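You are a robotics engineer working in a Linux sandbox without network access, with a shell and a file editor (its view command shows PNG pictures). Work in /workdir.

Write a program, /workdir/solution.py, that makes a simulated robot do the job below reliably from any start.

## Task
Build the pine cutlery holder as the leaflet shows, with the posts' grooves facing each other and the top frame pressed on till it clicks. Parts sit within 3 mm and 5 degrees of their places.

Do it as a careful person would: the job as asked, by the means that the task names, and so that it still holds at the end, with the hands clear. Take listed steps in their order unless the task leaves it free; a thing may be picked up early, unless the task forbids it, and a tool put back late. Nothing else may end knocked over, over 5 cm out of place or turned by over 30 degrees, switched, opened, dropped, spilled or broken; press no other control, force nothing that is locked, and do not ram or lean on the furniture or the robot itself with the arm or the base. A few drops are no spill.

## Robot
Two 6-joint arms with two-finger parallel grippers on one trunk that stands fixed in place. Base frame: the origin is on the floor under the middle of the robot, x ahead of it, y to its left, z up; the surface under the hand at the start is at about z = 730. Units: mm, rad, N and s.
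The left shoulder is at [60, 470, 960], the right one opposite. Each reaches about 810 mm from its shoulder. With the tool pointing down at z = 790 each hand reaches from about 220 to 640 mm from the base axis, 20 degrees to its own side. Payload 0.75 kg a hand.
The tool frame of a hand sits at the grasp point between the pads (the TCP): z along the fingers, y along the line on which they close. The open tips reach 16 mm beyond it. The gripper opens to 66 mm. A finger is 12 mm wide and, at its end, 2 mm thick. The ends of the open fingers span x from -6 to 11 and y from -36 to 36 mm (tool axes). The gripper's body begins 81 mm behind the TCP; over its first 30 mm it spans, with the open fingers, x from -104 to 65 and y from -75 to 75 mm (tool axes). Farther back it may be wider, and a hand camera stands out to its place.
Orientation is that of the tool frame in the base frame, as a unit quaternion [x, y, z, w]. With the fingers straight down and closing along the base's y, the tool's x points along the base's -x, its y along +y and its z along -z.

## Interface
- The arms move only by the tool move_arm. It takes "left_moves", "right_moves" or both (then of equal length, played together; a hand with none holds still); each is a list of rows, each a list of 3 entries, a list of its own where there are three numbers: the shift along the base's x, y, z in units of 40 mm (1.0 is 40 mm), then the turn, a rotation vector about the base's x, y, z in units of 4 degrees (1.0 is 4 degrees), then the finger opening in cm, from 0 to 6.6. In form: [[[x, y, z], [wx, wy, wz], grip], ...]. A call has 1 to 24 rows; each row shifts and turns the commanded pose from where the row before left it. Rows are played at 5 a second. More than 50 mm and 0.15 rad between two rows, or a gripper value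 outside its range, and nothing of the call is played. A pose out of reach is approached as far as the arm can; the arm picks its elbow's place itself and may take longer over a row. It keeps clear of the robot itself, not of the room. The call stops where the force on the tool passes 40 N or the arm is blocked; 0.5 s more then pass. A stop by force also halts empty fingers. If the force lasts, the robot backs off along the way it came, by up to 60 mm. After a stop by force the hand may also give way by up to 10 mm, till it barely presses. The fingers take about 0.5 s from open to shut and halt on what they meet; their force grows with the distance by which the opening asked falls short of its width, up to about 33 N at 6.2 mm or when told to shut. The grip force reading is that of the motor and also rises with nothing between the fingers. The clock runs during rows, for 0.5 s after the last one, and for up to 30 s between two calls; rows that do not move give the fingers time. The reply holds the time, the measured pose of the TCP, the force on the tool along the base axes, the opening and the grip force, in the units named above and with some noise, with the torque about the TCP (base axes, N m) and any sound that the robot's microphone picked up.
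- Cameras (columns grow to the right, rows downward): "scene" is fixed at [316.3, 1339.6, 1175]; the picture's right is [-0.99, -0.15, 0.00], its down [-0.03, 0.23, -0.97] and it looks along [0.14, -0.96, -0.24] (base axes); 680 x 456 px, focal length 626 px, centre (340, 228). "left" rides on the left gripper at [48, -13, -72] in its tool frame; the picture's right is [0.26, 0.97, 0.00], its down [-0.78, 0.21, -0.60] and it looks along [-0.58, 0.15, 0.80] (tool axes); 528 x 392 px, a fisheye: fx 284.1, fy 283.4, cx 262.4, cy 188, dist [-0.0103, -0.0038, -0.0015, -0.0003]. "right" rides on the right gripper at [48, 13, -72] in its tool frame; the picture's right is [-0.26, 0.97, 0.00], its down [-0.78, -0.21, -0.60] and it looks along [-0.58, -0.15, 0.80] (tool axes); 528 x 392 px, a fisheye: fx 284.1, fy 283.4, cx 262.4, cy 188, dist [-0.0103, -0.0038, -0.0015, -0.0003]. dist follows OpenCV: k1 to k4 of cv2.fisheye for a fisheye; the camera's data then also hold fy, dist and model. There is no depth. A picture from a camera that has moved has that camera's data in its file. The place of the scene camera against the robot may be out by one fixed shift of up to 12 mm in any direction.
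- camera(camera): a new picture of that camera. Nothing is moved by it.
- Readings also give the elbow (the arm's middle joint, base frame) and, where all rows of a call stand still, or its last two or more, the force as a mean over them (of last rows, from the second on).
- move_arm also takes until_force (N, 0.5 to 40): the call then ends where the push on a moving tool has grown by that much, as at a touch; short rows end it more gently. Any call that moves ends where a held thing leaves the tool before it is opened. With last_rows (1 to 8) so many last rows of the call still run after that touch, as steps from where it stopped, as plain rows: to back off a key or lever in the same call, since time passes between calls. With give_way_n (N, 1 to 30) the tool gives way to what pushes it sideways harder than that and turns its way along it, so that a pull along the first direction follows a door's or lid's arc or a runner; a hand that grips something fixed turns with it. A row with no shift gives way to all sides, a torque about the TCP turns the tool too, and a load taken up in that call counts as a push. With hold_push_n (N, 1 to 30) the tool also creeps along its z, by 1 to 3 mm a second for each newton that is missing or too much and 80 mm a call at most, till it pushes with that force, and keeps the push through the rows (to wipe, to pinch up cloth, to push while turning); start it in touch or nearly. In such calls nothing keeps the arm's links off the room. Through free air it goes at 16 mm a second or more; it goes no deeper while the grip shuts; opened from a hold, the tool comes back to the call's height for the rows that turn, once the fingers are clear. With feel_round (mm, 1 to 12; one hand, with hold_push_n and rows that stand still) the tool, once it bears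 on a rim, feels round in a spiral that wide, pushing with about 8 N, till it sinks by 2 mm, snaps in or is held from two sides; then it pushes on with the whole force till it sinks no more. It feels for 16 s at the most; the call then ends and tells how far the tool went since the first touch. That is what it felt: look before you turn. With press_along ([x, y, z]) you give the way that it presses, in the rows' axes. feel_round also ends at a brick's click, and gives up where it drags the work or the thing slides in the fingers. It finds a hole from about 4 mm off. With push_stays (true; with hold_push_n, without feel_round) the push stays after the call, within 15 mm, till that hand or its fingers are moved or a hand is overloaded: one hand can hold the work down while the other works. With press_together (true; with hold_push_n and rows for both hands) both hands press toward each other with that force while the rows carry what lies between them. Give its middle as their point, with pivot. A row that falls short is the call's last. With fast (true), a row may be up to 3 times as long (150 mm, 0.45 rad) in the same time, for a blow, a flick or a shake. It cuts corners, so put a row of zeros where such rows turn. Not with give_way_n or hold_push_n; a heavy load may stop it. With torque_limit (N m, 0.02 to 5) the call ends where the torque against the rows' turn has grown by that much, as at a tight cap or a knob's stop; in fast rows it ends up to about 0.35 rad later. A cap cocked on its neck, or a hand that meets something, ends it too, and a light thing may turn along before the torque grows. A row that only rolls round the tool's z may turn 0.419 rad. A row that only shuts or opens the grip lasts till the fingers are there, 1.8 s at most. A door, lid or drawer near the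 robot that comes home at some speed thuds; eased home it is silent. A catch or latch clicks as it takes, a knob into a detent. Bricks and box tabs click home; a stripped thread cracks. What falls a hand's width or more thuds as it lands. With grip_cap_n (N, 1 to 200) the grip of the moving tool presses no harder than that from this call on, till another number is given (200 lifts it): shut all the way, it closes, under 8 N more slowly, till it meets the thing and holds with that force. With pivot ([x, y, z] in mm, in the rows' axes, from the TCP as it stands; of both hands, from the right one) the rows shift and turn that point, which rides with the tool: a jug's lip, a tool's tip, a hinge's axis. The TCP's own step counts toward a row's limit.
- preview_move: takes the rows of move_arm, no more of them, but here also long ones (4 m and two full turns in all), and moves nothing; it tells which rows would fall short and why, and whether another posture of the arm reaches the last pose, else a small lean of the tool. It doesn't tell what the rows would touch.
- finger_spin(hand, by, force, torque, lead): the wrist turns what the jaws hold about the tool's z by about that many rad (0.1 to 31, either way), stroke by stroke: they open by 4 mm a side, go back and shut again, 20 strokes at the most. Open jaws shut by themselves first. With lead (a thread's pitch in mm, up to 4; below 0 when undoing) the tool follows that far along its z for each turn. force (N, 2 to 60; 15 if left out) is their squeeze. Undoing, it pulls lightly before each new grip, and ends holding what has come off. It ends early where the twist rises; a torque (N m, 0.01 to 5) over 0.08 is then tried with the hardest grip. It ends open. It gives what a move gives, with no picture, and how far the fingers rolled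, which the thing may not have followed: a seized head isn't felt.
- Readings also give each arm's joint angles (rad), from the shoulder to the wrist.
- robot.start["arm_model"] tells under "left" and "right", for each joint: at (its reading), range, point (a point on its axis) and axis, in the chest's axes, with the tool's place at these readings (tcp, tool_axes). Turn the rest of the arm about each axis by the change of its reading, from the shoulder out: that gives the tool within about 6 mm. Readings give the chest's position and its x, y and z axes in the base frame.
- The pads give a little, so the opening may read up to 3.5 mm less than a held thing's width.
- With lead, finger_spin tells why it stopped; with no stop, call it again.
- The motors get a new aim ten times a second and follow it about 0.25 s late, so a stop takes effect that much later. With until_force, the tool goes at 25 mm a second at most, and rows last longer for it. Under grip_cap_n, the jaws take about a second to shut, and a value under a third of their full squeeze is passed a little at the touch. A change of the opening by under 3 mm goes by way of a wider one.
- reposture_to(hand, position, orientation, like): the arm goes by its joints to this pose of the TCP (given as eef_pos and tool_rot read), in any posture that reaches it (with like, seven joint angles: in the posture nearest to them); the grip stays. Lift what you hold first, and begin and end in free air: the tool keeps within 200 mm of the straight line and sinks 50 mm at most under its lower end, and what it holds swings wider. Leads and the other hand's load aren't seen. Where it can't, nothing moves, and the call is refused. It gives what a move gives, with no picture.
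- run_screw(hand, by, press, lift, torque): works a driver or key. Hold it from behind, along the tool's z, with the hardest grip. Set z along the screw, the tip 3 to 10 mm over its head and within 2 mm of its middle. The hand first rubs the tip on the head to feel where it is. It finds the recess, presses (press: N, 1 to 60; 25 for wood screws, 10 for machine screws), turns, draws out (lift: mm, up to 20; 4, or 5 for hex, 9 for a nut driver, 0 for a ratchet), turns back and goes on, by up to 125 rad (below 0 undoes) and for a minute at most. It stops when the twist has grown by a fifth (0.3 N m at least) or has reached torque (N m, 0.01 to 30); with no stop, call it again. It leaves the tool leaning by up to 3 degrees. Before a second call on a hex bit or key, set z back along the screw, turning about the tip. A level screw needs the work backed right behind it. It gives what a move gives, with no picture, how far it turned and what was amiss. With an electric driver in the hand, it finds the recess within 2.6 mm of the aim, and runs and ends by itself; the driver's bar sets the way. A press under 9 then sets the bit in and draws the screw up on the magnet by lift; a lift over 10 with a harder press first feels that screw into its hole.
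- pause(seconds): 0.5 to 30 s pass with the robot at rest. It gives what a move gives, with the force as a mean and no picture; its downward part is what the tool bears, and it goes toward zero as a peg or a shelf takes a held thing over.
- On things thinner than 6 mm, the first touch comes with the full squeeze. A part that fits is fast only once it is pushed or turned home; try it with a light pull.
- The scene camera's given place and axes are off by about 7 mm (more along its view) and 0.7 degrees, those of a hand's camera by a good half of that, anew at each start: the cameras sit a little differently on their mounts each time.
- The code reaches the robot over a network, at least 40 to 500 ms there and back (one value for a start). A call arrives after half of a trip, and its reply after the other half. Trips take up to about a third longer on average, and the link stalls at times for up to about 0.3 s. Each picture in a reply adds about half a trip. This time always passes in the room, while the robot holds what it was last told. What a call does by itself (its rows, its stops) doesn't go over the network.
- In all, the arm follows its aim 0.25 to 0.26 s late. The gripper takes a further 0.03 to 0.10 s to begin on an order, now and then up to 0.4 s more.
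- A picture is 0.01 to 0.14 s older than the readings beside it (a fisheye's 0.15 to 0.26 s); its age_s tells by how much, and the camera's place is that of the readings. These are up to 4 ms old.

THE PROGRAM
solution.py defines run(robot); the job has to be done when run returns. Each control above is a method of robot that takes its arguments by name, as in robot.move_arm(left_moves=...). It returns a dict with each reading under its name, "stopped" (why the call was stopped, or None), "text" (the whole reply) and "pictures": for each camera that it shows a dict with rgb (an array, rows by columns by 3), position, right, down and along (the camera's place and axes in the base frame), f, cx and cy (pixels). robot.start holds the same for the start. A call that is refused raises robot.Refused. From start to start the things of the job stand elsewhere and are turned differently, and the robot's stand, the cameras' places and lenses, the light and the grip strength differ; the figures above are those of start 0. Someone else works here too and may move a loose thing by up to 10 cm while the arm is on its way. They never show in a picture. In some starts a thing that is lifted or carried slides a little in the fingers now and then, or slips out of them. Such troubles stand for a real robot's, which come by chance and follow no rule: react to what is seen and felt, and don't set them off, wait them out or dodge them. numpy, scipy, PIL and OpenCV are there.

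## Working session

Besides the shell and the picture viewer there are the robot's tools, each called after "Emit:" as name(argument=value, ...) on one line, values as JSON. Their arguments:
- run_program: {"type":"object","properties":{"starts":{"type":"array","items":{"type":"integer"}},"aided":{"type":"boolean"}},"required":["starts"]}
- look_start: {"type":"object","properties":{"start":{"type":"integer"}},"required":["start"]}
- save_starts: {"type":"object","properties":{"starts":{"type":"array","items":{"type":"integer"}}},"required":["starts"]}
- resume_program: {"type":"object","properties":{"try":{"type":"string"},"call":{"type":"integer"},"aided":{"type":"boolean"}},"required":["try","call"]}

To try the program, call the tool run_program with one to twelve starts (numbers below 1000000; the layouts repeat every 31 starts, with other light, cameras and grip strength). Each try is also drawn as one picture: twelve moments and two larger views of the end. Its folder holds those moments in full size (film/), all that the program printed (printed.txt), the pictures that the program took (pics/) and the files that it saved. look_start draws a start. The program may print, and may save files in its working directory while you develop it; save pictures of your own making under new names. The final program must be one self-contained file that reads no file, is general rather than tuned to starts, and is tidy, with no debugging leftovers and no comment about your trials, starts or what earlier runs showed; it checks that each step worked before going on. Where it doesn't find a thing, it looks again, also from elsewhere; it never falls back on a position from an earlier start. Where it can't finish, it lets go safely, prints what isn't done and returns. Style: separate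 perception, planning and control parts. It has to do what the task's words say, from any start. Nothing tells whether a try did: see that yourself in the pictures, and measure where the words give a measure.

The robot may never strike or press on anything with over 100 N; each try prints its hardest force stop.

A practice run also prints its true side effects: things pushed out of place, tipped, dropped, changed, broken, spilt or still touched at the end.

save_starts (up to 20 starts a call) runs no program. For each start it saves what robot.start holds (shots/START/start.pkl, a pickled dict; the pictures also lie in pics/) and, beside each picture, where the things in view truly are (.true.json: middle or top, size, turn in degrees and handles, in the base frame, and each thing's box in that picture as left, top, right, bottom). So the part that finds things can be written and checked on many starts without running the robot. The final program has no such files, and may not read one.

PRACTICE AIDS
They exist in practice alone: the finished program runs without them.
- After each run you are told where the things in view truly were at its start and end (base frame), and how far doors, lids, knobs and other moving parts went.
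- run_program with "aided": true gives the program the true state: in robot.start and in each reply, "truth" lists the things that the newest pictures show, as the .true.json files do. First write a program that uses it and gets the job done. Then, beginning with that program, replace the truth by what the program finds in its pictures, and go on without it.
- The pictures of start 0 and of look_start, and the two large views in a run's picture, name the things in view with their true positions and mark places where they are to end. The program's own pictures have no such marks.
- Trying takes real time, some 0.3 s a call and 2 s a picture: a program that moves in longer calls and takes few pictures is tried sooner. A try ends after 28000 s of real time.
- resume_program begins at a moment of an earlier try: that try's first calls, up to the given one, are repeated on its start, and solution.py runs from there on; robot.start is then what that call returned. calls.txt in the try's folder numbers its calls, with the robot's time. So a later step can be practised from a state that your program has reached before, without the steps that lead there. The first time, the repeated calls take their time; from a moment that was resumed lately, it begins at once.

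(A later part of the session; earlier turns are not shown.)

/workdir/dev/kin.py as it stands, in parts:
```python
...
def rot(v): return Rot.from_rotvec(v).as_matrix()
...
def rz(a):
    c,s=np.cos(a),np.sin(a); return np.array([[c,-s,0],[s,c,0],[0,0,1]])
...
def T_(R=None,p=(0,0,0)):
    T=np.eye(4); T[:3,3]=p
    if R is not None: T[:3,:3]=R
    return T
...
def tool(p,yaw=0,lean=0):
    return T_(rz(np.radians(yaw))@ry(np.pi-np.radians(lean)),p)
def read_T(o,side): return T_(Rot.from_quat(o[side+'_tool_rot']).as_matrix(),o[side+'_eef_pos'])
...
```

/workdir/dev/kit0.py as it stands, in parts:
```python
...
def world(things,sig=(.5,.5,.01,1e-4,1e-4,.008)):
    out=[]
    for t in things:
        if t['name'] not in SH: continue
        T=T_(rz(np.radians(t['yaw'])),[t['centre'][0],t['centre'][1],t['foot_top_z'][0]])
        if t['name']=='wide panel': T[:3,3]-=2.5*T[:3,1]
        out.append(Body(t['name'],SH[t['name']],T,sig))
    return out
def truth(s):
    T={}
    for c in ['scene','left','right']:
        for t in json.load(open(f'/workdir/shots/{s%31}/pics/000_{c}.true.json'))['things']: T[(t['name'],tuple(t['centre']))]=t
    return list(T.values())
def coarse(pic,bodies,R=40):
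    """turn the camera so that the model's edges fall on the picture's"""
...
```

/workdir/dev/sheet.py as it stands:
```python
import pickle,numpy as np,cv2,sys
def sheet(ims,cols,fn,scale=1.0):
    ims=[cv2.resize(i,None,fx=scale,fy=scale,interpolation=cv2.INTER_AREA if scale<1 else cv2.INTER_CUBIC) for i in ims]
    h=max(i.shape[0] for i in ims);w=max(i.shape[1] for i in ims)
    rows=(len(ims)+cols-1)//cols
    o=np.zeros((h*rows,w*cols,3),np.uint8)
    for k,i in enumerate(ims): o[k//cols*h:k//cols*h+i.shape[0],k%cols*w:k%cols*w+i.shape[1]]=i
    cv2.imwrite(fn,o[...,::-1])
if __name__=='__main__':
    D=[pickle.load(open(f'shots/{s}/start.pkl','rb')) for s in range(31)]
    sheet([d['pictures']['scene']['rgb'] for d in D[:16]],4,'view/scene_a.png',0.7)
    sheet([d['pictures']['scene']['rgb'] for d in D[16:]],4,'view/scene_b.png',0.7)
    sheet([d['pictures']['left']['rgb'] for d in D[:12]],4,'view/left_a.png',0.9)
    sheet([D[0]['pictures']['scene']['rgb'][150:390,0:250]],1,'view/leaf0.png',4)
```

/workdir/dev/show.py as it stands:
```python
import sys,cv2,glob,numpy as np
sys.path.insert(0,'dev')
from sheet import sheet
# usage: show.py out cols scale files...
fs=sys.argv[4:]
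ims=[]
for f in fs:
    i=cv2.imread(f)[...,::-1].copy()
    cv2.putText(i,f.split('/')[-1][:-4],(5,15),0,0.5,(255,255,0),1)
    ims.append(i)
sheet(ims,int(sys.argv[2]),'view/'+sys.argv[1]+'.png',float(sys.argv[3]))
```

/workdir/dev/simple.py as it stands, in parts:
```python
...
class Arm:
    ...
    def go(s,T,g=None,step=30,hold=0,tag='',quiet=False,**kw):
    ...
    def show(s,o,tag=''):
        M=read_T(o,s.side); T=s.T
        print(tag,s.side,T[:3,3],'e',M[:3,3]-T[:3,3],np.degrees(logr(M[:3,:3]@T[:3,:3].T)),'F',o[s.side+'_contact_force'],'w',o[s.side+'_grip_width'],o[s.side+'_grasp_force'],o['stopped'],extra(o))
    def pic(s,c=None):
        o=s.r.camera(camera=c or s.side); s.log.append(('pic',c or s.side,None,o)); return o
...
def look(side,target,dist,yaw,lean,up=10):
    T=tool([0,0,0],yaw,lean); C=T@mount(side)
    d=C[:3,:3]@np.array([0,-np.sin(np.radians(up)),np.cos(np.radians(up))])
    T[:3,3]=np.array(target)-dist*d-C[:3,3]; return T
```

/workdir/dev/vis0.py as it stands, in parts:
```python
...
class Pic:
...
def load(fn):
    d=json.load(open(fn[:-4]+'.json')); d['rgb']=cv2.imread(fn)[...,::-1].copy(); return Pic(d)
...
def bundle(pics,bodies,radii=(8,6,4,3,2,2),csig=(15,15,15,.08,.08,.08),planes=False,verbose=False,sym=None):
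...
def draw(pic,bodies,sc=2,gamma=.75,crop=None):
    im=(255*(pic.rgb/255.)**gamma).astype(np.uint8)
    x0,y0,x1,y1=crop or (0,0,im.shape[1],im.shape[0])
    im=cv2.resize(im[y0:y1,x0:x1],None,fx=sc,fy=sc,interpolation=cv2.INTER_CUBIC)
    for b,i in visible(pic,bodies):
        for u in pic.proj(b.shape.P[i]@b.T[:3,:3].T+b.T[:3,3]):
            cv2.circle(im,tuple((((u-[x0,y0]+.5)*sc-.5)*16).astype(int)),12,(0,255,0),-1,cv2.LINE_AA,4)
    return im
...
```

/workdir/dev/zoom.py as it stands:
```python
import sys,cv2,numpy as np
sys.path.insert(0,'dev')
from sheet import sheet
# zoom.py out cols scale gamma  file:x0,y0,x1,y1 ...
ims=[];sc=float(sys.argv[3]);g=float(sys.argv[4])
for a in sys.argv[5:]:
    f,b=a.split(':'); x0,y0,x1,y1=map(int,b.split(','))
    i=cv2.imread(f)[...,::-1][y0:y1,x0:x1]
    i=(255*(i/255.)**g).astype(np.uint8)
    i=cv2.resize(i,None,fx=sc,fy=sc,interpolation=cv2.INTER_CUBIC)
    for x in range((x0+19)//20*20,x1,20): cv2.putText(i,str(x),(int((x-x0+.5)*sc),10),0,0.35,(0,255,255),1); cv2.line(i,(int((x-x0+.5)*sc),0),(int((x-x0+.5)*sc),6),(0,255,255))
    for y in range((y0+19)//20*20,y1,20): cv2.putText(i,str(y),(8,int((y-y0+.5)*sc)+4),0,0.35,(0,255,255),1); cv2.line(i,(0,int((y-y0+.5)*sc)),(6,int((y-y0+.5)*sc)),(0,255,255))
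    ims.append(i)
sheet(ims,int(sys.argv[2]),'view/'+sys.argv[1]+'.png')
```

Emit:
run_program(starts=[0], aided=true)

```text
start 0: the program ran to its end; ended at 89 s after 74 calls; force stops 0; side effects: ch post3 is still touched; picture: runs/006_start0/film.png
truly, at the start (base frame, mm): pine base middle [480.0, 100.0, 740.0], turned 98.0 degrees; corner post middle [395.0, 462.0, 793.0], turned 0.0 degrees; corner post middle [394.0, 396.0, 793.0], turned -90.0 degrees; corner post middle [394.0, 330.0, 793.0], turned 180.0 degrees; corner post middle [393.0, 264.0, 793.0], turned 0.0 degrees; wide panel middle [477.0, 362.0, 782.0], turned 90.0 degrees; wide panel middle [562.0, 361.0, 782.0], turned 90.0 degrees; narrow panel middle [370.0, -128.0, 782.0], turned -86.0 degrees; narrow panel middle [455.0, -122.0, 782.0], turned -86.0 degrees; narrow panel middle [539.0, -117.0, 782.0], turned -86.0 degrees; top frame middle [369.0, -272.0, 752.0], turned -107.0 degrees; post board middle [479.0, 362.0, 743.0], turned -90.0 degrees; panel board middle [459.0, -197.0, 743.0], turned -86.0 degrees
truly, at the end (base frame, mm): pine base middle [480.0, 100.0, 740.0], turned 98.0 degrees; corner post middle [393.0, 466.0, 793.0], turned -1.0 degrees; corner post middle [392.0, 400.0, 793.0], turned -91.0 degrees; corner post middle [390.0, 334.0, 793.0], turned 179.0 degrees; corner post middle [331.0, 19.0, 898.0], turned -180.0 degrees; wide panel middle [473.0, 364.0, 782.0], turned 89.0 degrees; wide panel middle [558.0, 362.0, 782.0], turned 89.0 degrees; narrow panel middle [370.0, -128.0, 782.0], turned -86.0 degrees; narrow panel middle [455.0, -122.0, 782.0], turned -86.0 degrees; narrow panel middle [539.0, -117.0, 782.0],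 turned -86.0 degrees; top frame middle [369.0, -272.0, 752.0], turned -107.0 degrees; panel board middle [459.0, -197.0, 743.0], turned -86.0 degrees; silver sachet middle [687.0, 98.0, 733.0]; post board middle [476.0, 364.0, 743.0], turned -91.0 degrees; cup middle [714.0, -67.0, 767.0], turned -86.0 degrees; saucer middle [713.0, -50.0, 741.0], turned -90.0 degrees
st leant on something, up to 6 N']
 right [323.8  11.3 888. ] e [-27.6 -98.2  52. ] [-5.6  6.4  0.4] F [4.1, 6.2, -0.3] w 65.8 0.0 None ['the left wrist leant on something, up to 6 N']
 right [316.3   3.8 877.4] e [-26.4 -99.7  53.2] [-5.5  6.7  0.2] F [4.5, 6.0, -0.5] w 65.8 0.2 None []
 right [345.6  27.7 864.5] e [ -34.2 -102.1   54.2] [-5.4  6.4  0.9] F [-3.7, -4.9, 0.8] w 65.8 0.0 None []
 right [316.3   3.8 877.4] e [-26.8 -98.9  52.9] [-5.5  6.4  0.7] F [4.1, 6.7, -0.3] w 65.8 0.0 None []
 right [268.7 -33.8 966.9] e [ -28.4 -102.5   48.8] [-5.6  6.5  0.3] F [0.0, -0.2, -4.2] w 65.8 0.2 None []
 right [296.  -11.8 947.6] e [ -33.  -102.3   53.4] [-5.4  6.3  1. ] F [-3.8, -5.1, -2.1] w 65.8 0.1 None []
 right [268.7 -33.8 966.9] e [-26.5 -97.   53.5] [-5.1  6.1  0.7] F [3.0, 5.0, 2.0] w 65.8 0.1 None []
 right [250.6 -49.2 997.6] e [-26.5 -97.4  56.2] [-5.4  6.2  0.7] F [3.4, 5.6, 1.7] w 65.8 0.0 None []
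 right [279.  -26.2 981.4] e [ -31.7 -101.8   54. ] [-5.5  6.4  1. ] F [-2.7, -5.8, -1.7] w 65.8 0.1 None []
 right [250.6 -49.2 997.6] e [-26.9 -96.9  56.7] [-5.2  6.1  0.8] F [1.7, 6.0, 2.4] w 65.8 0.1 None []
 right [ 188.1 -101.  1064.1] e [-27.1 -97.9  52.4] [-6.   6.1  0.6] F [0.7, 0.5, -2.3] w 65.8 0.1 None []
 right [ 217.4  -77.  1051.1] e [-30.9 -99.1  54.3] [-5.5  5.9  0.9] F [-2.0, -3.9, -3.9] w 65.8 0.0 None []
 right [ 188.1 -101.  1064.1] e [-28.  -95.6  56. ] [-5.6  5.8  0.9] F [1.5, 1.7, 0.4] w 65.8 0.0 None []
 left [330.  20. 930.] e [-0.2  2.4 -3.4] [0.2 1.3 0.3] F [-0.9, 0.7, 0.6] w 17.1 33.4 None []
 right [ 217.4  -77.  1051.1] e [ -29.7 -100.5   55.3] [-5.6  5.9  0.7] F [-2.9, -4.4, -3.4] w 65.8 0.1 None []
 right [279.  -26.2 966.4] e [ -31.7 -101.    53.6] [-5.6  6.1  0.7] F [-3.1, -5.4, -2.2] w 65.8 0.0 None []
 left [330.  20. 930.] e [-1.3  1.9 -2.9] [0.8 1.9 0.5] F [-3.4, 6.6, -1.7] w 17.1 33.2 None []
 right [ 217.4  -77.  1051.1] e [-27.3 -99.2  50.1] [-6.   6.4  0.5] F [0.7, 0.3, -3.6] w 65.8 0.1 None []
 right [279.  -26.2 966.4] e [-32.3 -99.9  54.4] [-5.2  6.1  0.8] F [-3.0, -3.8, -1.0] w 65.8 0.1 None []
 left [330.  20. 930.] e [ 0.4  2.9 -3.6] [1.8 2.1 0.5] F [-5.9, 9.1, -2.0] w 17.1 32.8 None []
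 right [ 217.4  -77.  1051.1] e [-27.2 -98.   49.5] [-6.4  6.1  0.6] F [1.6, 0.8, -3.6] w 65.8 0.0 None []
 right [279.  -26.2 966.4] e [ -31.4 -100.5   56.3] [-5.   6.1  0.6] F [-1.7, -1.9, 0.7] w 65.8 0.2 None []
 right [ 300. -300. 1000.] e [-31.  -96.8  60. ] [-4.2  6.5 -0.2] F [-4.5, -1.1, -4.0] w 65.8 0.1 None []
```

```bash
cd /workdir; head -36 runs/006_start0/printed.txt | cut -c1-260; ls runs/006_start0/pics/*.png | xargs -n1 basename | tr '\n' ' '
```

```text
 right [ 300. -300. 1000.] e [0.9 0.6 5.7] [ 0.4  1.4 -0.4] F [5.1, 3.9, 1.8] w 65.8 0.1 None []
 left [394. 266. 900.] e [-0.8  0.6  2.1] [ 0.  -0.6  0. ] F [1.5, -1.5, 2.3] w 66.0 0.1 None []
 left [394. 266. 880.] e [-1.   0.6  3.5] [-0.1 -0.7 -0. ] F [0.9, -0.3, 2.1] w 66.0 0.1 None []
 left [394. 266. 826.] e [-1.2  0.5  2.5] [-0.1 -0.7 -0. ] F [0.4, 0.3, 2.3] w 66.0 0.0 None []
 left [394. 266. 880.] e [-5.4  3.4 -8.6] [0.8 0.8 0. ] F [-0.5, 0.2, -4.3] w 66.0 0.1 None []
 left [394. 266. 880.] e [-1.   2.7 -2.8] [0.3 0.5 0.3] F [5.7, -3.5, -2.0] w 66.0 0.0 None []
 left [394. 266. 826.] e [0.6 0.8 4.7] [-0.1 -0.9  0.1] F [1.5, -0.9, 4.0] w 66.0 0.0 None []
 left [394. 266. 880.] e [-5.2  5.3 -6.6] [ 0.8  0.5 -0.2] F [-1.4, 1.1, -4.3] w 66.0 0.0 None []
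 left [394. 266. 880.] e [-3.5  1.5 -0.2] [-0.5  1.6  0.6] F [-5.3, 4.0, 0.1] w 66.0 0.1 None []
 left [394. 266. 826.] e [ 0.1 -0.1  3.8] [-0.7  1.1  0.3] F [0.6, -0.3, 2.6] w 66.0 0.0 None []
 left [394. 266. 880.] e [-5.4  2.8 -8.9] [0.1 2.7 0.2] F [0.0, 0.3, -3.7] w 66.0 0.1 None []
 left [394. 266. 880.] e [-0.9  0.9 -3.9] [-0.2  1.9 -0.4] F [6.9, -1.8, -2.4] w 66.0 0.2 None []
 left [394. 266. 826.] e [-0.4 -0.4  2.3] [-0.9  0.9 -0.2] F [1.3, -0.9, 2.8] w 66.0 0.0 None []
 left [394. 266. 880.] e [-6.9  2.  -7.7] [-0.4  2.5 -0.3] F [-0.3, 0.1, -4.0] w 66.0 0.0 None []
 left [394. 266. 880.] e [-0.4  1.  -3.6] [-0.5  1.1 -0.3] F [5.9, -2.0, -2.1] w 66.0 0.0 None []
 left [394. 266. 826.] e [0.6 0.9 3.9] [-1.   0.2 -0.1] F [0.4, 0.2, 2.8] w 66.0 0.2 None []
 left [394. 266. 880.] e [-4.1  3.1 -7.8] [-0.2  1.6 -0.6] F [-1.1, 0.9, -3.9] w 66.0 0.1 None []
 left [394. 266. 880.] e [-2.5  4.3 -0.5] [ 0.3 -0.1  0. ] F [-4.8, 3.9, 0.6] w 66.0 0.2 None []
 left [394. 266. 818.] e [1.5 0.7 4.1] [-0.2 -0.8 -0. ] F [0.8, -0.5, 2.0] w 66.0 0.0 None []
 left [394. 266. 818.] e [ 0.5 -0.2  3. ] [-0.5 -0.5  0.2] F [-0.3, -0.5, 1.7] w 40.2 0.1 None []
 left [394. 266. 818.] e [0.9 0.6 3. ] [-0.2 -0.6  0.3] F [1.3, -0.9, 3.2] w 17.1 33.2 None []
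 left [394. 266. 860.] e [-5.2  4.  -8.3] [0.8 0.9 0.2] F [-0.4, 0.1, -4.5] w 17.1 32.9 None []
 left [394. 266. 960.] e [-1.9  2.1 -8.8] [0.8 0.9 0.2] F [-0.6, 0.3, -4.3] w 17.1 33.5 None []
 left [330.  20. 930.] e [ 0.5  5.  -2.6] [0.2 0.5 0.3] F [-5.6, 9.5, -1.8] w 17.1 33.1 None []
 right [323.8  11.3 888. ] e [ -4.8 -87.9  31.1] [-5.1  6.8 -0.7] F [-3.8, -12.2, 1.7] w 65.8 0.1 None ['right hand out of reach, approached as far as the arm can: row 10 (row 10: the arm would meet the other arm; short by 28.0 mm and 0.052 rad)', 'the left wr
 right [348.4  30.5 863. ] e [ -28.5 -106.5   55.8] [-5.1  6.8 -0.8] F [-4.9, -11.9, 1.7] w 65.8 0.1 None ['right hand out of reach, approached as far as the arm can: row 1 (row 1: the arm would meet the other arm; short by 20.0 mm and 0.0 rad)', 'the left wri
 right [323.8  11.3 888. ] e [-27.6 -98.2  52. ] [-5.6  6.4  0.4] F [4.1, 6.2, -0.3] w 65.8 0.0 None ['the left wrist leant on something, up to 6 N']
 right [316.3   3.8 877.4] e [-26.4 -99.7  53.2] [-5.5  6.7  0.2] F [4.5, 6.0, -0.5] w 65.8 0.2 None []
 right [345.6  27.7 864.5] e [ -34.2 -102.1   54.2] [-5.4  6.4  0.9] F [-3.7, -4.9, 0.8] w 65.8 0.0 None []
 right [316.3   3.8 877.4] e [-26.8 -98.9  52.9] [-5.5  6.4  0.7] F [4.1, 6.7, -0.3] w 65.8 0.0 None []
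 right [268.7 -33.8 966.9] e [ -28.4 -102.5   48.8] [-5.6  6.5  0.3] F [0.0, -0.2, -4.2] w 65.8 0.2 None []
 right [296.  -11.8 947.6] e [ -33.  -102.3   53.4] [-5.4  6.3  1. ] F [-3.8, -5.1, -2.1] w 65.8 0.1 None []
 right [268.7 -33.8 966.9] e [-26.5 -97.   53.5] [-5.1  6.1  0.7] F [3.0, 5.0, 2.0] w 65.8 0.1 None []
 right [250.6 -49.2 997.6] e [-26.5 -97.4  56.2] [-5.4  6.2  0.7] F [3.4, 5.6, 1.7] w 65.8 0.0 None []
 right [279.  -26.2 981.4] e [ -31.7 -101.8   54. ] [-5.5  6.4  1. ] F [-2.7, -5.8, -1.7] w 65.8 0.1 None []
 right [250.6 -49.2 997.6] e [-26.9 -96.9  56.7] [-5.2  6.1  0.8] F [1.7, 6.0, 2.4] w 65.8 0.1 None []
000_left.png 000_right.png 000_scene.png 006_left.png 011_left.png 016_left.png 020_left.png 025_left.png 031_left.png 033_left.png 036_left.png 039_left.png 043_right.png 044_left.png 049_right.png 050_left.png 055_right.png 056_left.png 061_right.png 062_left.png 066_right.png 068_left.png 073_right.png 075_right.png 079_right.png 081_right.png 085_right.png 087_right.png 
```

```bash
cd /workdir; P=runs/006_start0/pics; python3 dev/zoom.py a 3 4 0.6 $P/006_left.png:190,50,340,210 $P/011_left.png:190,30,340,190 $P/016_left.png:190,50,340,210 $P/020_left.png:190,30,340,190 $P/025_left.png:190,30,340,190 $P/039_left.png:190,50,340,210; python3 dev/show.py b 3 1.2 $P/033_left.png $P/043_right.png $P/049_right.png $P/055_right.png $P/075_right.png $P/087_right.png
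```

```text
(no output)
```

View /workdir/view/a.png

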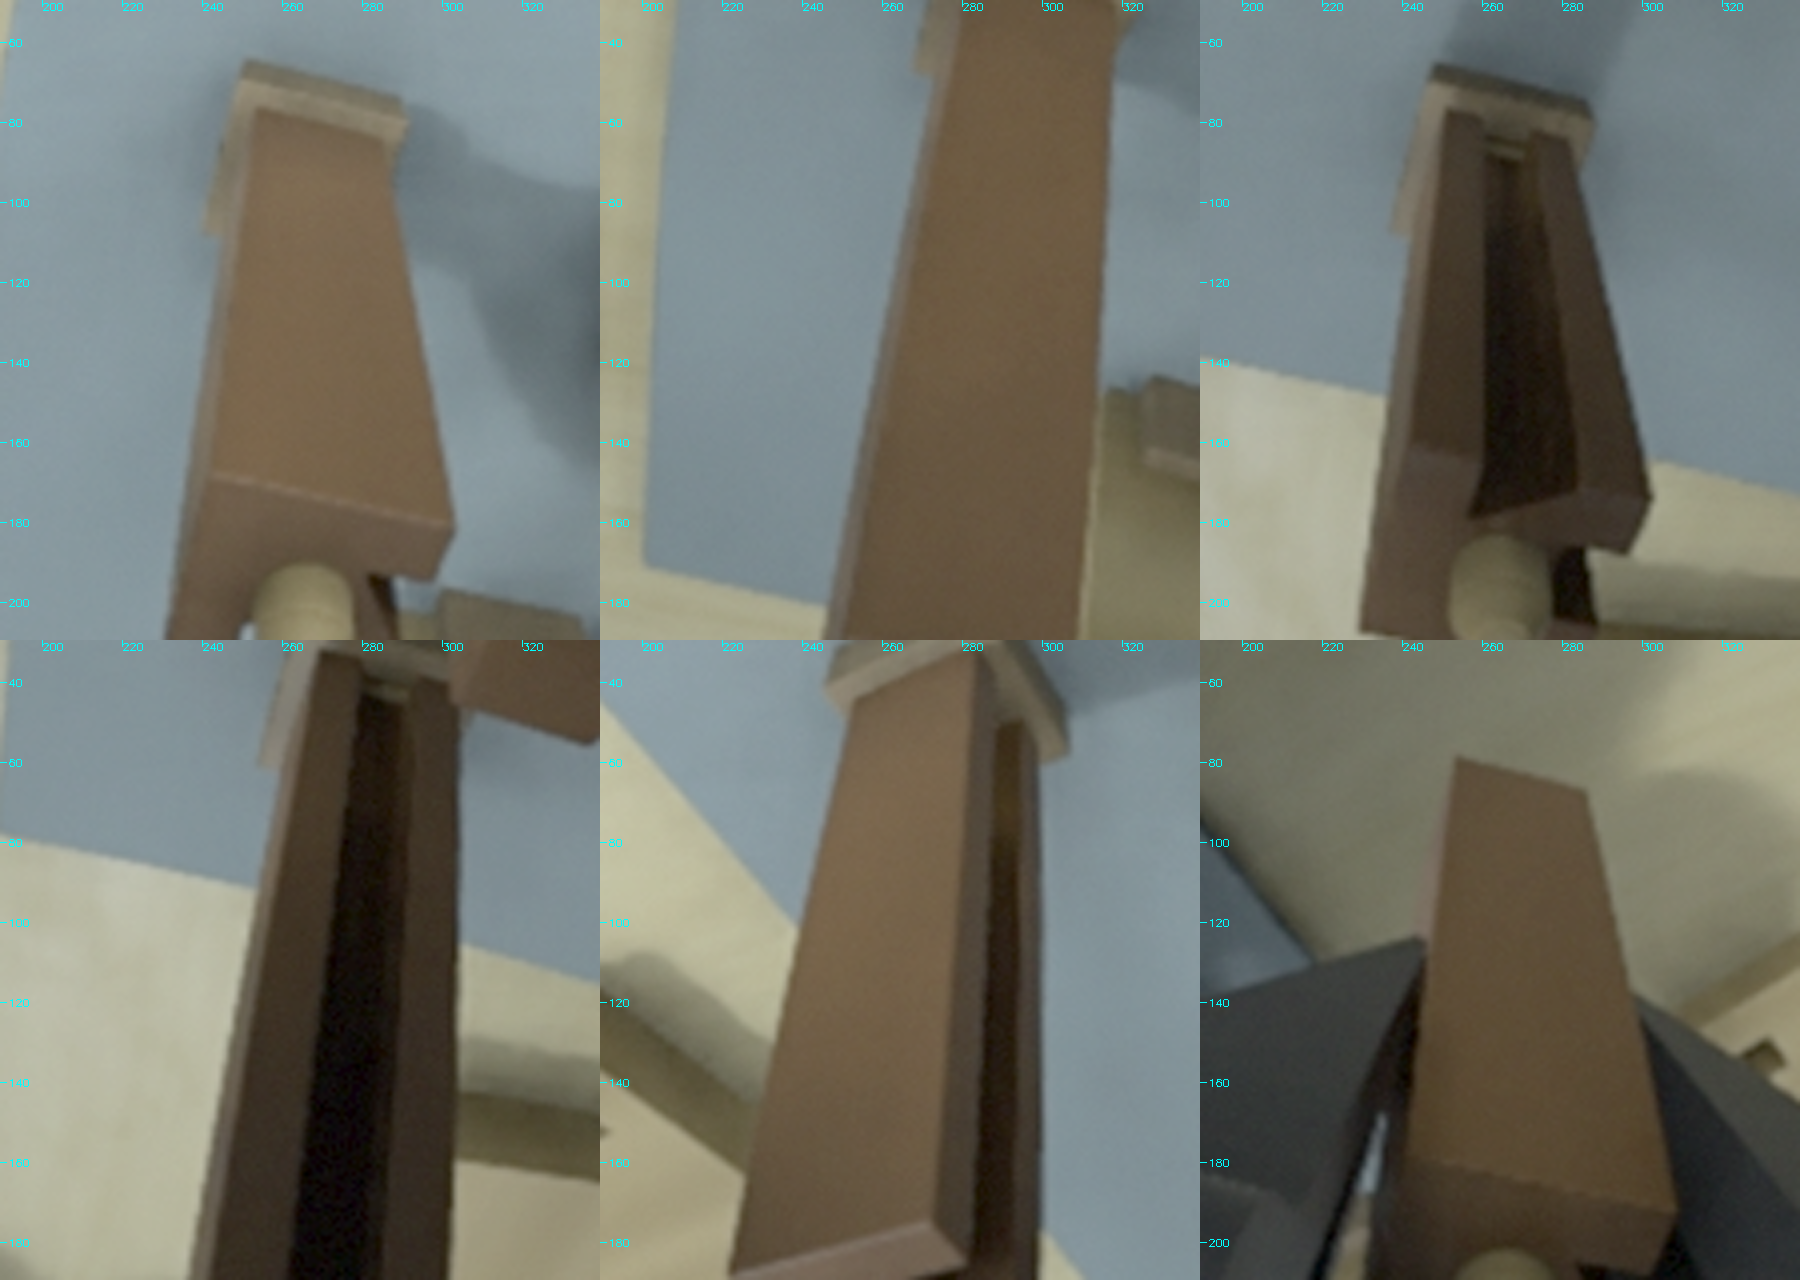

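View /workdir/view/b.png

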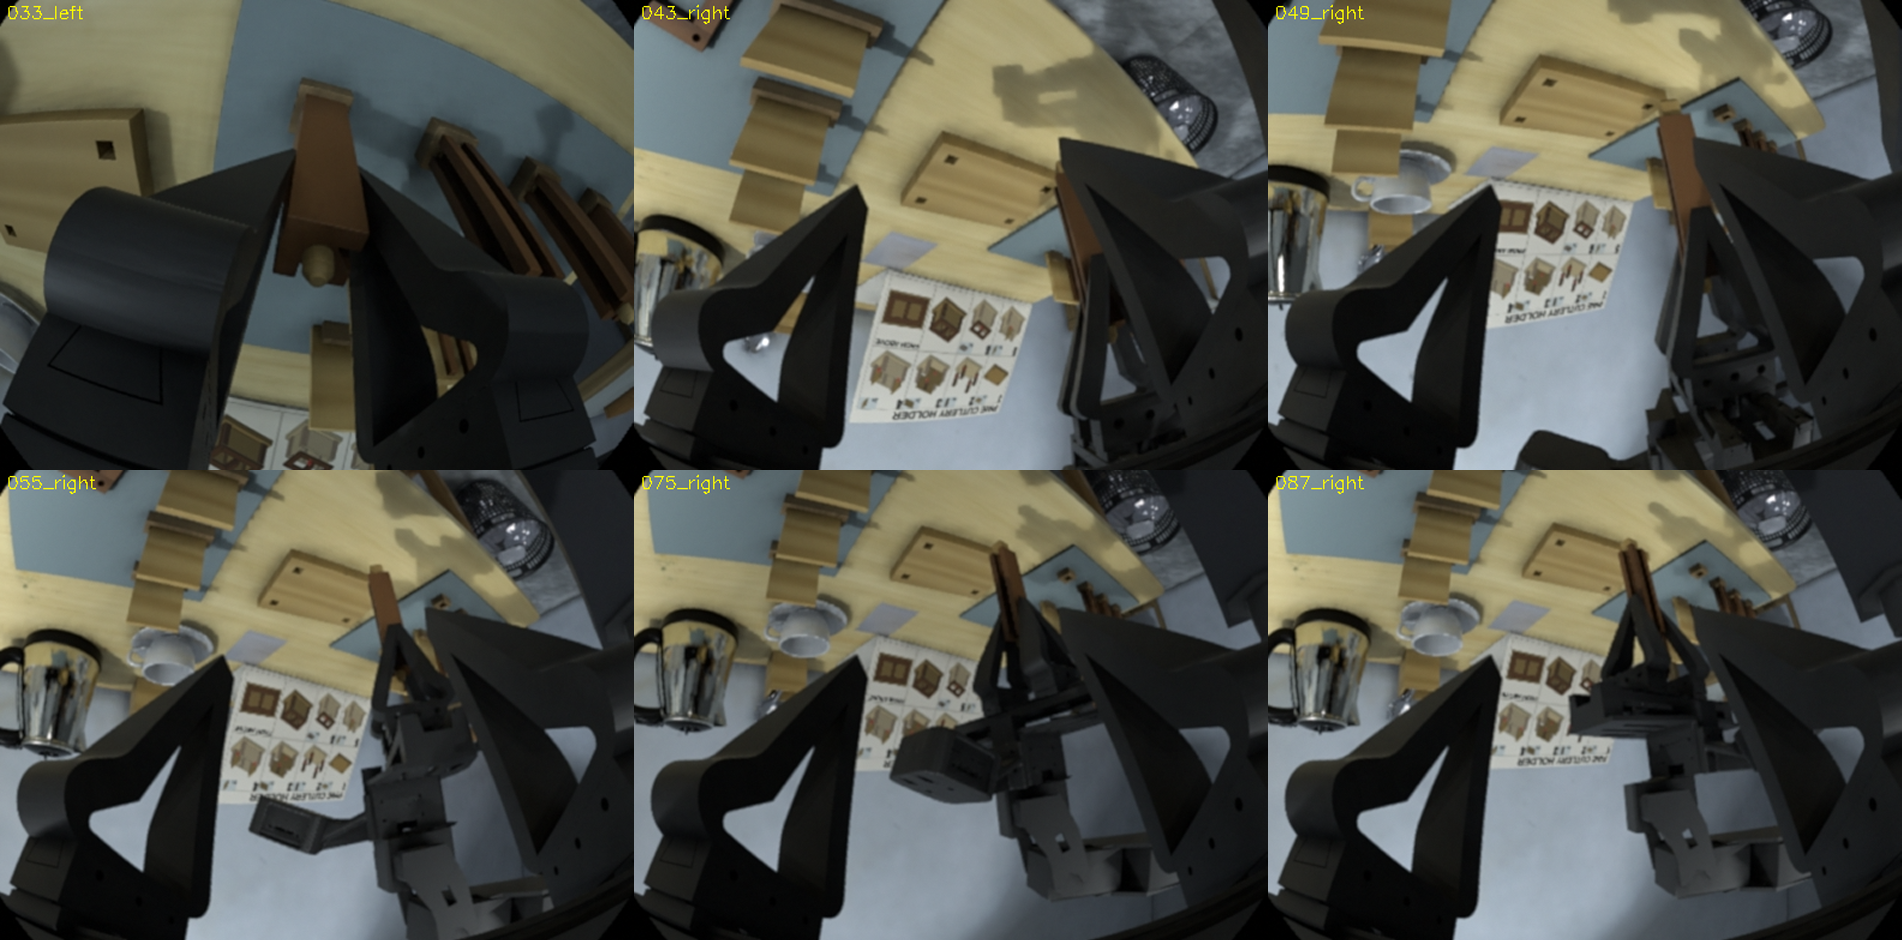

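```bash
cd /workdir; cat > solution.py <<'E'
import sys; sys.path.insert(0,'/workdir/dev')
from simple import *
def run(robot):
    log=[]
    L=Arm(robot,'left',log); R=Arm(robot,'right',log)
    R.go(tool([300,-300,1000],45))
    L.go(tool([394,266,900]),hold=2)
    L.go(tool([394,265,818]),hold=2,step=15)
    L.go(L.T,0)
    L.go(tool([397,263,832]),step=10)
    L.go(tool([397,263,960])); 
    T=tool([330,90,900],-70,80)
    L.go(T,hold=3); L.pic()
    tip=T[:3,3]+T[:3,2]*78
    for roll in (0,90,45):
        L.go(T@T_(rz(np.radians(roll))),hold=3)
        for dist,yaw,lean in ((75,20,0),(75,60,0)):
            R.go(look('right',tip,dist+60,yaw,lean,22)); R.go(look('right',tip,dist,yaw,lean,22),hold=2); R.pic()
            R.go(look('right',tip,dist+60,yaw,lean,22))
        R.go(look('right',T[:3,3]-T[:3,2]*20,200,20,0,12),hold=2); R.pic()
        R.go(look('right',tip,150,20,0,22))
    R.go(tool([300,-300,1000],45))
    # jitter test
    T=tool([440,130,870],-45,20)
    L.go(tool([440,130,930],-45,20)); L.go(T,hold=2,tag='j'); L.pic()
    for i in range(5):
        o=robot.pause(seconds=1); L.show(o,'pause'); log.append(('pause','left',T,o)); L.pic()
    for i in range(5): L.go(T,tag='j'); L.pic()
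    for d in ([10,10,0],[-10,-10,0],[10,-10,0],[-10,10,0],[0,0,30],[0,0,-25]):
        L.go(T_(None,d)@T,hold=1); L.go(T,hold=2,tag='j'); L.pic()
    for w in np.r_[np.eye(3),-np.eye(3)]:
        L.go(T@T_(rot(w*.1)),hold=1); L.go(T,hold=2,tag='j'); L.pic()
    pickle.dump(log,open('log.pkl','wb'))
E
```

```text
(no output)
```

Emit:
run_program(starts=[0], aided=true)

```text
start 0: the program ran to its end; ended at 84 s after 83 calls; force stops 0; side effects: ch post3 is still touched; picture: runs/007_start0/film.png
truly, at the start (base frame, mm): pine base middle [480.0, 100.0, 740.0], turned 98.0 degrees; corner post middle [395.0, 462.0, 793.0], turned 0.0 degrees; corner post middle [394.0, 396.0, 793.0], turned -90.0 degrees; corner post middle [394.0, 330.0, 793.0], turned 180.0 degrees; corner post middle [393.0, 264.0, 793.0], turned 0.0 degrees; wide panel middle [477.0, 362.0, 782.0], turned 90.0 degrees; wide panel middle [562.0, 361.0, 782.0], turned 90.0 degrees; narrow panel middle [370.0, -128.0, 782.0], turned -86.0 degrees; narrow panel middle [455.0, -122.0, 782.0], turned -86.0 degrees; narrow panel middle [539.0, -117.0, 782.0], turned -86.0 degrees; top frame middle [369.0, -272.0, 752.0], turned -107.0 degrees; post board middle [479.0, 362.0, 743.0], turned -90.0 degrees; panel board middle [459.0, -197.0, 743.0], turned -86.0 degrees
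truly, at the end (base frame, mm): pine base middle [480.0, 100.0, 740.0], turned 98.0 degrees; corner post middle [394.0, 463.0, 793.0], turned -1.0 degrees; corner post middle [394.0, 397.0, 793.0], turned -91.0 degrees; corner post middle [393.0, 331.0, 793.0], turned 179.0 degrees; corner post middle [457.0, 198.0, 868.0], turned 64.0 degrees; wide panel middle [476.0, 362.0, 782.0], turned 89.0 degrees; wide panel middle [561.0, 361.0, 782.0], turned 89.0 degrees; narrow panel middle [370.0, -128.0, 782.0], turned -86.0 degrees; narrow panel middle [455.0, -122.0, 782.0], turned -86.0 degrees; narrow panel middle [539.0, -117.0, 782.0], turned -86.0 degrees; top frame middle [369.0, -272.0, 752.0], turned -107.0 degrees; post board middle [478.0, 362.0, 743.0], turned -91.0 degrees; silver sachet middle [687.0, 98.0, 733.0]; panel board middle [459.0, -197.0, 743.0], turned -86.0 degrees; blue cup middle [565.0, 335.0, 574.0], turned 90.0 degrees; crockery board middle [525.0, 290.0, 548.0], turned -90.0 degrees
]
j left [440. 130. 870.] e [29.1 77.2 25.7] [ 2.4 58.5 98.2] F [-1.6, -1.1, 2.0] w 17.1 32.8 None []
 left [450. 140. 870.] e [27.5 77.5 24.5] [ 2.7 58.9 98.5] F [-10.1, 3.5, -0.7] w 17.1 32.6 None []
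j left [440. 130. 870.] e [30.  79.5 18.3] [ 3.2 59.  98.3] F [9.3, -3.5, -1.1] w 17.1 33.4 None []
 left [430. 120. 870.] e [29.3 80.2 15.7] [ 3.4 59.  98.3] F [10.8, -3.3, -1.4] w 17.1 33.2 None []
j left [440. 130. 870.] e [26.1 77.4 22.2] [ 3.  59.  98.5] F [-6.4, 1.9, -0.1] w 17.1 32.8 None []
 left [450. 120. 870.] e [28.3 80.7 23.6] [ 2.4 58.8 98.3] F [-10.6, 4.6, -0.7] w 16.8 32.8 None []
j left [440. 130. 870.] e [27.  76.3 15.2] [ 3.5 59.1 98.4] F [10.2, -4.4, -1.3] w 16.8 33.0 None []
 left [430. 140. 870.] e [27.8 76.3 16.8] [ 3.4 59.3 98.5] F [10.8, -4.2, -2.0] w 16.8 33.1 None []
j left [440. 130. 870.] e [27.8 81.2 24.7] [ 2.4 58.8 98.3] F [-9.2, 4.0, -0.6] w 17.0 32.5 None []
 left [440. 130. 900.] e [27.4 81.1 11.5] [ 4.  59.4 98.8] F [1.1, 0.4, -3.7] w 17.0 33.2 None []
j left [440. 130. 870.] e [29.2 79.7 26.3] [ 1.9 58.6 98.5] F [2.0, -0.5, 1.9] w 17.1 32.4 None []
 left [440. 130. 845.] e [29.4 79.9 27.6] [ 1.8 58.5 98.5] F [0.9, -0.1, 1.9] w 17.1 32.7 None []
j left [440. 130. 870.] e [24.2 81.4 10.5] [ 4.  59.4 98.6] F [-0.4, 0.2, -4.0] w 17.1 33.4 None []
 left [440. 130. 870.] e [25.4 78.5 23.2] [11.1 64.8 94.3] F [-9.0, 3.5, 0.4] w 16.9 33.0 None []
j left [440. 130. 870.] e [28.6 79.5 14.4] [ 3.6 59.5 98.4] F [11.0, -3.9, -2.8] w 16.9 33.1 None []
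 left [440. 130. 870.] e [27.8 80.  23.3] [  9.5  51.7 102.1] F [-10.4, 4.5, 0.0] w 17.0 33.1 None []
j left [440. 130. 870.] e [27.  77.2 15.1] [ 3.9 58.7 99. ] F [10.3, -3.9, -2.3] w 16.9 33.0 None []
 left [440. 130. 870.] e [27.  80.4 20.4] [  5.9  56.6 100.7] F [-6.6, 2.9, -1.2] w 16.9 33.0 None []
j left [440. 130. 870.] e [27.1 77.1 15.9] [ 3.8 58.8 98. ] F [7.8, -3.8, -1.7] w 16.9 33.4 None []
 left [440. 130. 870.] e [28.9 79.5 15.9] [ -5.3  52.4 102. ] F [10.9, -3.6, -1.6] w 16.9 32.6 None []
j left [440. 130. 870.] e [27.1 78.2 24.6] [ 2.9 58.6 98.4] F [-9.0, 3.9, 0.4] w 16.9 33.0 None []
 left [440. 130. 870.] e [27.6 76.6 15.6] [-2.9 65.9 94.4] F [9.1, -4.4, -2.5] w 16.9 33.0 None []
j left [440. 130. 870.] e [27.6 79.8 24.7] [ 2.5 58.9 98.6] F [-9.6, 4.2, -0.6] w 17.0 32.7 None []
 left [440. 130. 870.] e [28.3 76.8 19.6] [-0.2 61.2 96.5] F [8.5, -2.9, 0.1] w 17.0 33.0 None []
j left [440. 130. 870.] e [28.5 79.5 24.6] [ 2.4 59.  99.1] F [-7.4, 3.2, 0.0] w 17.1 33.6 None []
```

```bash
cd /workdir; head -50 runs/007_start0/printed.txt | cut -c1-330 | grep -v '\[\]$' | head; grep -E '^(pause|j )' runs/007_start0/printed.txt | head -11; P=runs/007_start0/pics; ls $P/*.png | xargs -n1 basename | tr '\n' ' '; python3 dev/show.py b 3 1.2 $(ls $P/*right.png | sed -n 2,7p)
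```

```text
 left [330.  90. 900.] e [32.1 78.7 29.4] [21.2 30.7 25.5] F [1.5, 0.5, 1.7] w 17.1 33.2 None ["left hand out of reach, approached as far as the arm can: row 8 (row 8: the arm can't take that pose from this posture; short by 12.0 mm and 0.105 rad)"]
UNREACHABLE right [372.1  19.4 944. ]
UNREACHABLE right [372.1  19.4 944. ]
UNREACHABLE right [367.4  29.2 944. ]
UNREACHABLE right [378.1  40.  886. ]
UNREACHABLE right [367.4  29.2 944. ]
UNREACHABLE right [ 290.   105.7 1012.2]
UNREACHABLE right [368.3  19.1 958.6]
 left [330.  90. 900.] e [32.2 78.3 27.3] [-28.   92.8  60.9] F [3.3, -1.8, -0.6] w 17.1 33.1 None ["left hand out of reach, approached as far as the arm can: row 2 (row 2: the arm can't take that pose from this posture; short by 0.0 mm and 0.122 rad)"]
UNREACHABLE right [372.1  19.4 944. ]
j left [440. 130. 870.] e [30.3 76.9 28.2] [ 2.1 58.2 98.3] F [1.3, -0.9, 1.9] w 17.1 33.0 None []
pause left [440. 130. 870.] e [30.1 77.1 27.7] [ 2.1 58.2 98.3] F [0.9, 0.0, 2.2] w 17.1 33.1 None []
pause left [440. 130. 870.] e [29.9 77.1 27.2] [ 2.3 58.1 98.3] F [0.9, 0.0, 2.0] w 17.1 33.0 None []
pause left [440. 130. 870.] e [29.6 76.7 27.1] [ 2.2 58.3 98.1] F [0.3, -0.9, 2.2] w 17.1 33.0 None []
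pause left [440. 130. 870.] e [29.5 76.9 26.8] [ 2.3 58.5 98.1] F [0.3, -0.1, 1.7] w 17.1 33.3 None []
pause left [440. 130. 870.] e [29.5 76.8 26.5] [ 2.3 58.5 98.1] F [0.2, 0.0, 2.6] w 17.1 32.8 None []
j left [440. 130. 870.] e [29.5 76.9 26.3] [ 2.3 58.5 98.1] F [-0.8, -0.2, 2.0] w 17.1 33.0 None []
j left [440. 130. 870.] e [29.4 76.9 26.2] [ 2.3 58.5 98.1] F [-0.6, 0.2, 1.4] w 17.1 33.3 None []
j left [440. 130. 870.] e [29.4 77.  26. ] [ 2.3 58.6 98.2] F [-1.1, 0.3, 1.4] w 17.1 32.8 None []
j left [440. 130. 870.] e [29.1 77.1 25.8] [ 2.4 58.5 98.2] F [-0.9, 0.7, 1.4] w 17.1 33.2 None []
j left [440. 130. 870.] e [29.1 77.2 25.7] [ 2.4 58.5 98.2] F [-1.6, -1.1, 2.0] w 17.1 32.8 None []
000_left.png 000_right.png 000_scene.png 010_left.png 014_right.png 015_right.png 016_right.png 019_right.png 020_right.png 021_right.png 025_right.png 026_right.png 027_right.png 032_left.png 035_left.png 037_left.png 039_left.png 042_left.png 044_left.png 046_left.png 048_left.png 051_left.png 053_left.png 055_left.png 059_left.png 062_left.png 066_left.png 069_left.png 073_left.png 076_left.png 080_left.png 083_left.png 087_left.png 090_left.png 094_left.png 097_left.png 
```

View /workdir/view/b.png

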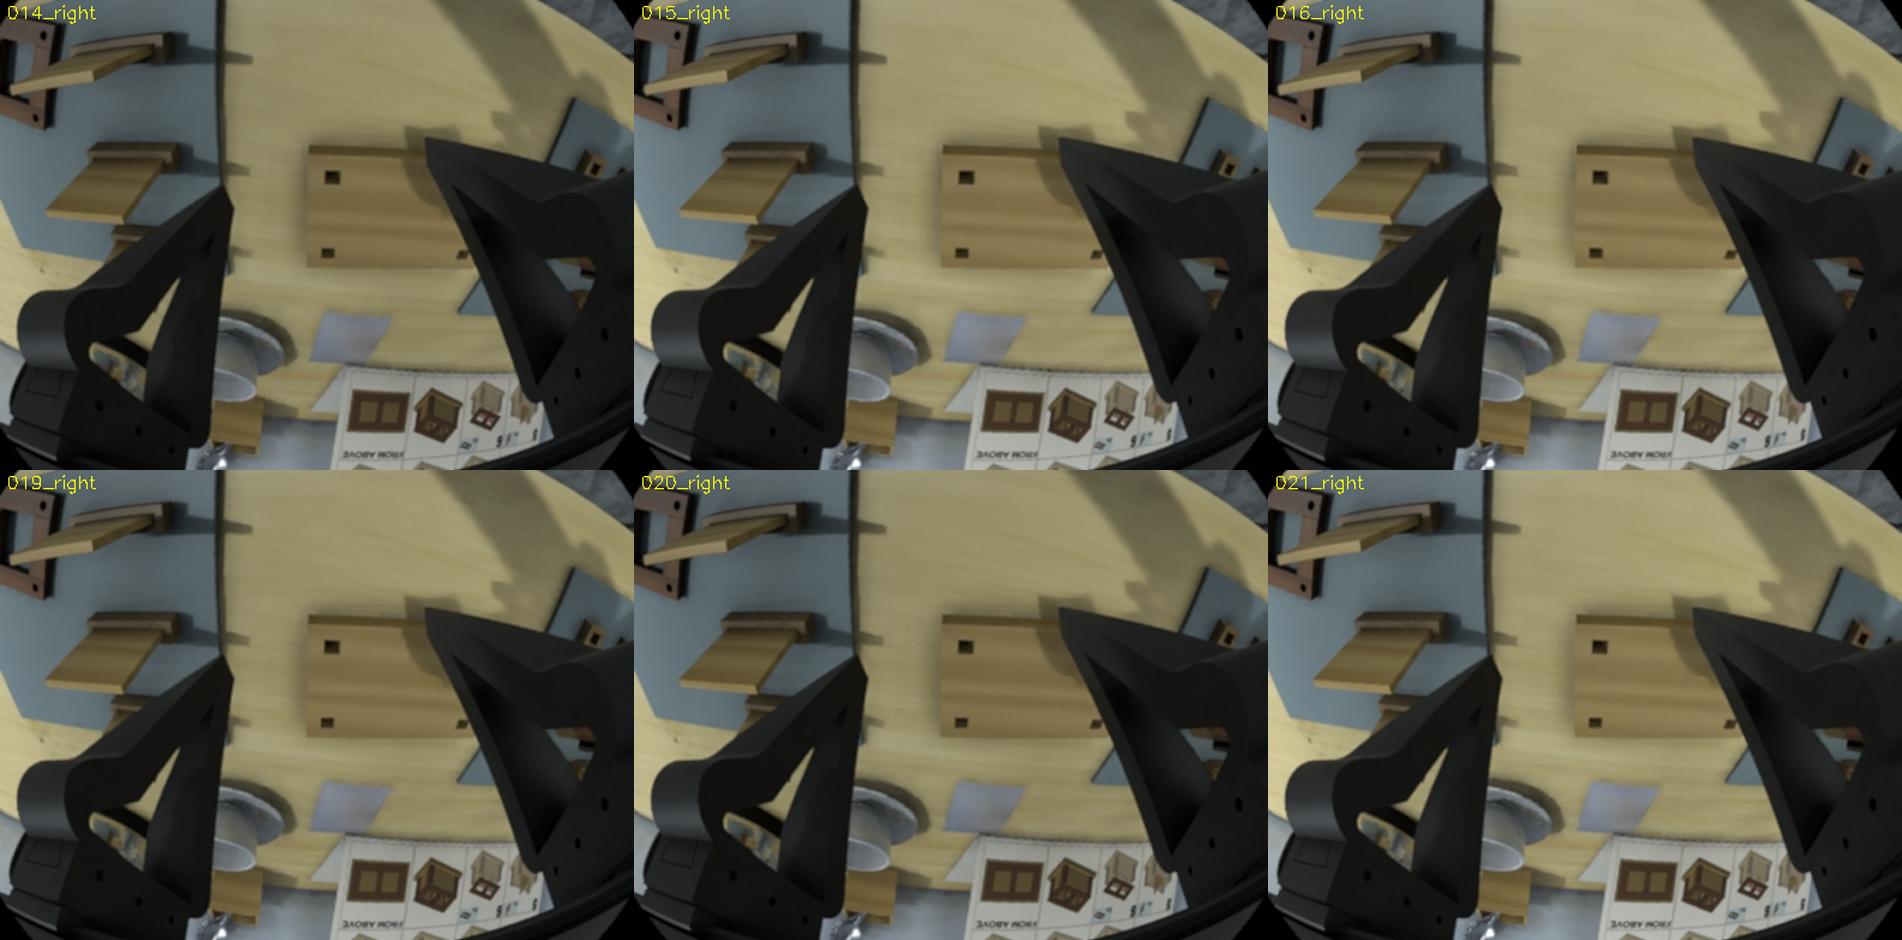

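```bash
cd /workdir; cat > dev/t2.py <<'E'
from kit0 import *
from sheet import sheet
import glob,pickle
np.set_printoptions(suppress=True,linewidth=200)
log=pickle.load(open('runs/007_start0/log.pkl','rb'))
ps=[];prev=None;meta=[]
for k,(tag,side,T,o) in enumerate(log):
    if tag=='pic' and side=='left' and k>20:
        ps.append(Pic(o['pictures']['left'])); meta.append(log[k-1])
W=[b for b in world(o['truth']+[t for t in truth(0) if t['name']=='pine base' and 0]) if not(b.name=='corner post' and b.T[2,3]>750)]
coarse(ps[0],W); bundle(ps[:1],W,radii=(4,3,2))
for p in ps[1:]: p.T=ps[0].T@inv(ps[0].T0)@p.T0
bundle(ps,W,radii=(4,3,2,2),verbose=True)
for p,m in zip(ps,meta):
    Tt=p.T@inv(p.T0)@read_T(m[3],'left')
    Tr=read_T(m[3],'left'); C=inv(Tr)@p.T0
    print(m[0],(Tt[:3,3]-Tr[:3,3]).round(2),((ik('left',Tt)-ik('left',Tr))*1e3).round(1),C[:3,3].round(1),m[3]['left_contact_force'])
sheet([draw(ps[k],W,1.8) for k in (0,15)],2,'view/a.png')
E
time python3 dev/t2.py
```

```text
4 18886 inl 0.7548201111420898 med 0.24182742611457553
3 18955 inl 0.7739902230671148 med 0.2273683574304843
2 18945 inl 0.7849268096458636 med 0.21557518631500364
2 18943 inl 0.7789388280478596 med 0.21201752425992396
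j [ 1.46 -1.34  0.69] [  9.7  -5.6  -2.1 -21.9 -12.5  24.1] [ 48.7 -13.5 -72.5] [1.3, -0.9, 1.9]
pause [ 1.51 -1.35  0.6 ] [  9.8  -5.2  -2.8 -22.2 -12.2  24.7] [ 48.7 -13.7 -72.5] [0.9, 0.0, 2.2]
pause [ 1.65 -1.3   0.45] [  9.7  -4.6  -3.4 -22.6 -12.1  23.9] [ 48.8 -13.3 -72.9] [0.9, 0.0, 2.0]
pause [ 1.57 -1.35  0.52] [  9.8  -5.2  -2.6 -22.4 -12.7  24.2] [ 48.7 -13.4 -72.9] [0.3, -0.9, 2.2]
pause [ 1.71 -1.38  0.36] [  9.8  -4.1  -4.1 -22.5 -11.9  25.1] [ 48.9 -13.3 -72.6] [0.3, -0.1, 1.7]
pause [ 1.55 -1.46  0.3 ] [ 10.3  -4.5  -3.4 -23.1 -12.4  25.1] [ 48.7 -13.2 -72.8] [0.2, 0.0, 2.6]
j [ 1.56 -1.42  0.3 ] [ 10.3  -4.3  -3.7 -23.3 -12.1  25.3] [ 48.7 -13.3 -72.7] [-0.8, -0.2, 2.0]
j [ 1.51 -1.41  0.37] [ 10.2  -4.7  -3.2 -23.  -12.3  25. ] [ 48.6 -13.3 -72.7] [-0.6, 0.2, 1.4]
j [ 1.88 -1.38  0.3 ] [  9.8  -3.4  -5.2 -22.9 -11.4  25.7] [ 48.8 -13.  -72.6] [-1.1, 0.3, 1.4]
j [ 1.86 -1.42  0.26] [  9.8  -3.4  -5.  -22.8 -11.7  25.6] [ 48.6 -13.1 -72.8] [-0.9, 0.7, 1.4]
j [ 1.85 -1.46  0.29] [ 10.1  -3.5  -5.2 -23.1 -11.7  25.9] [ 48.6 -13.2 -72.7] [-1.6, -1.1, 2.0]
j [ 1.53 -1.63  0.43] [ 10.7  -4.6  -3.9 -23.1 -12.1  25.9] [ 48.4 -13.4 -72.6] [9.3, -3.5, -1.1]
j [ 1.61 -1.26  0.21] [  9.7  -4.3  -3.4 -22.6 -12.1  25.1] [ 48.8 -13.3 -72.7] [-6.4, 1.9, -0.1]
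j [ 1.42 -1.42  0.19] [ 10.1  -5.1  -2.  -22.3 -13.3  24.7] [ 48.7 -13.6 -73. ] [10.2, -4.4, -1.3]
j [ 1.55 -1.31  0.63] [  9.6  -5.2  -3.  -21.8 -12.   24.4] [ 48.7 -13.4 -72.5] [-9.2, 4.0, -0.6]
j [ 1.58 -1.5   0.14] [ 10.7  -3.9  -4.1 -23.9 -12.2  26.3] [ 48.5 -13.3 -72.8] [2.0, -0.5, 1.9]
j [ 1.51 -1.44 -0.17] [ 11.4  -3.6  -4.4 -25.5 -12.1  28.8] [ 48.7 -13.5 -72.8] [-0.4, 0.2, -4.0]
j [ 1.5  -1.37  0.15] [ 10.2  -4.6  -3.  -23.1 -12.5  25. ] [ 48.8 -13.5 -72.7] [11.0, -3.9, -2.8]
j [ 1.48 -1.57  0.26] [ 10.4  -4.7  -2.8 -22.4 -12.9  24.8] [ 48.7 -13.5 -72.8] [10.3, -3.9, -2.3]
j [ 1.33 -1.56  0.59] [ 10.2  -6.3  -1.1 -21.8 -13.8  24.1] [ 48.5 -13.4 -72.9] [7.8, -3.8, -1.7]
j [ 1.42 -1.48  0.34] [ 10.4  -5.2  -2.3 -22.8 -13.1  25. ] [ 48.7 -13.4 -72.6] [-9.0, 3.9, 0.4]
j [ 1.51 -1.32 -0.03] [ 10.2  -4.5  -2.4 -23.2 -13.4  25.2] [ 48.9 -13.4 -73.1] [-9.6, 4.2, -0.6]
j [ 1.6  -1.21  0.07] [ 10.1  -3.9  -3.8 -23.8 -11.9  26.3] [ 48.8 -13.5 -72.6] [-7.4, 3.2, 0.0]
real	0m3.916s
user	0m4.704s
sys	0m0.394s
```

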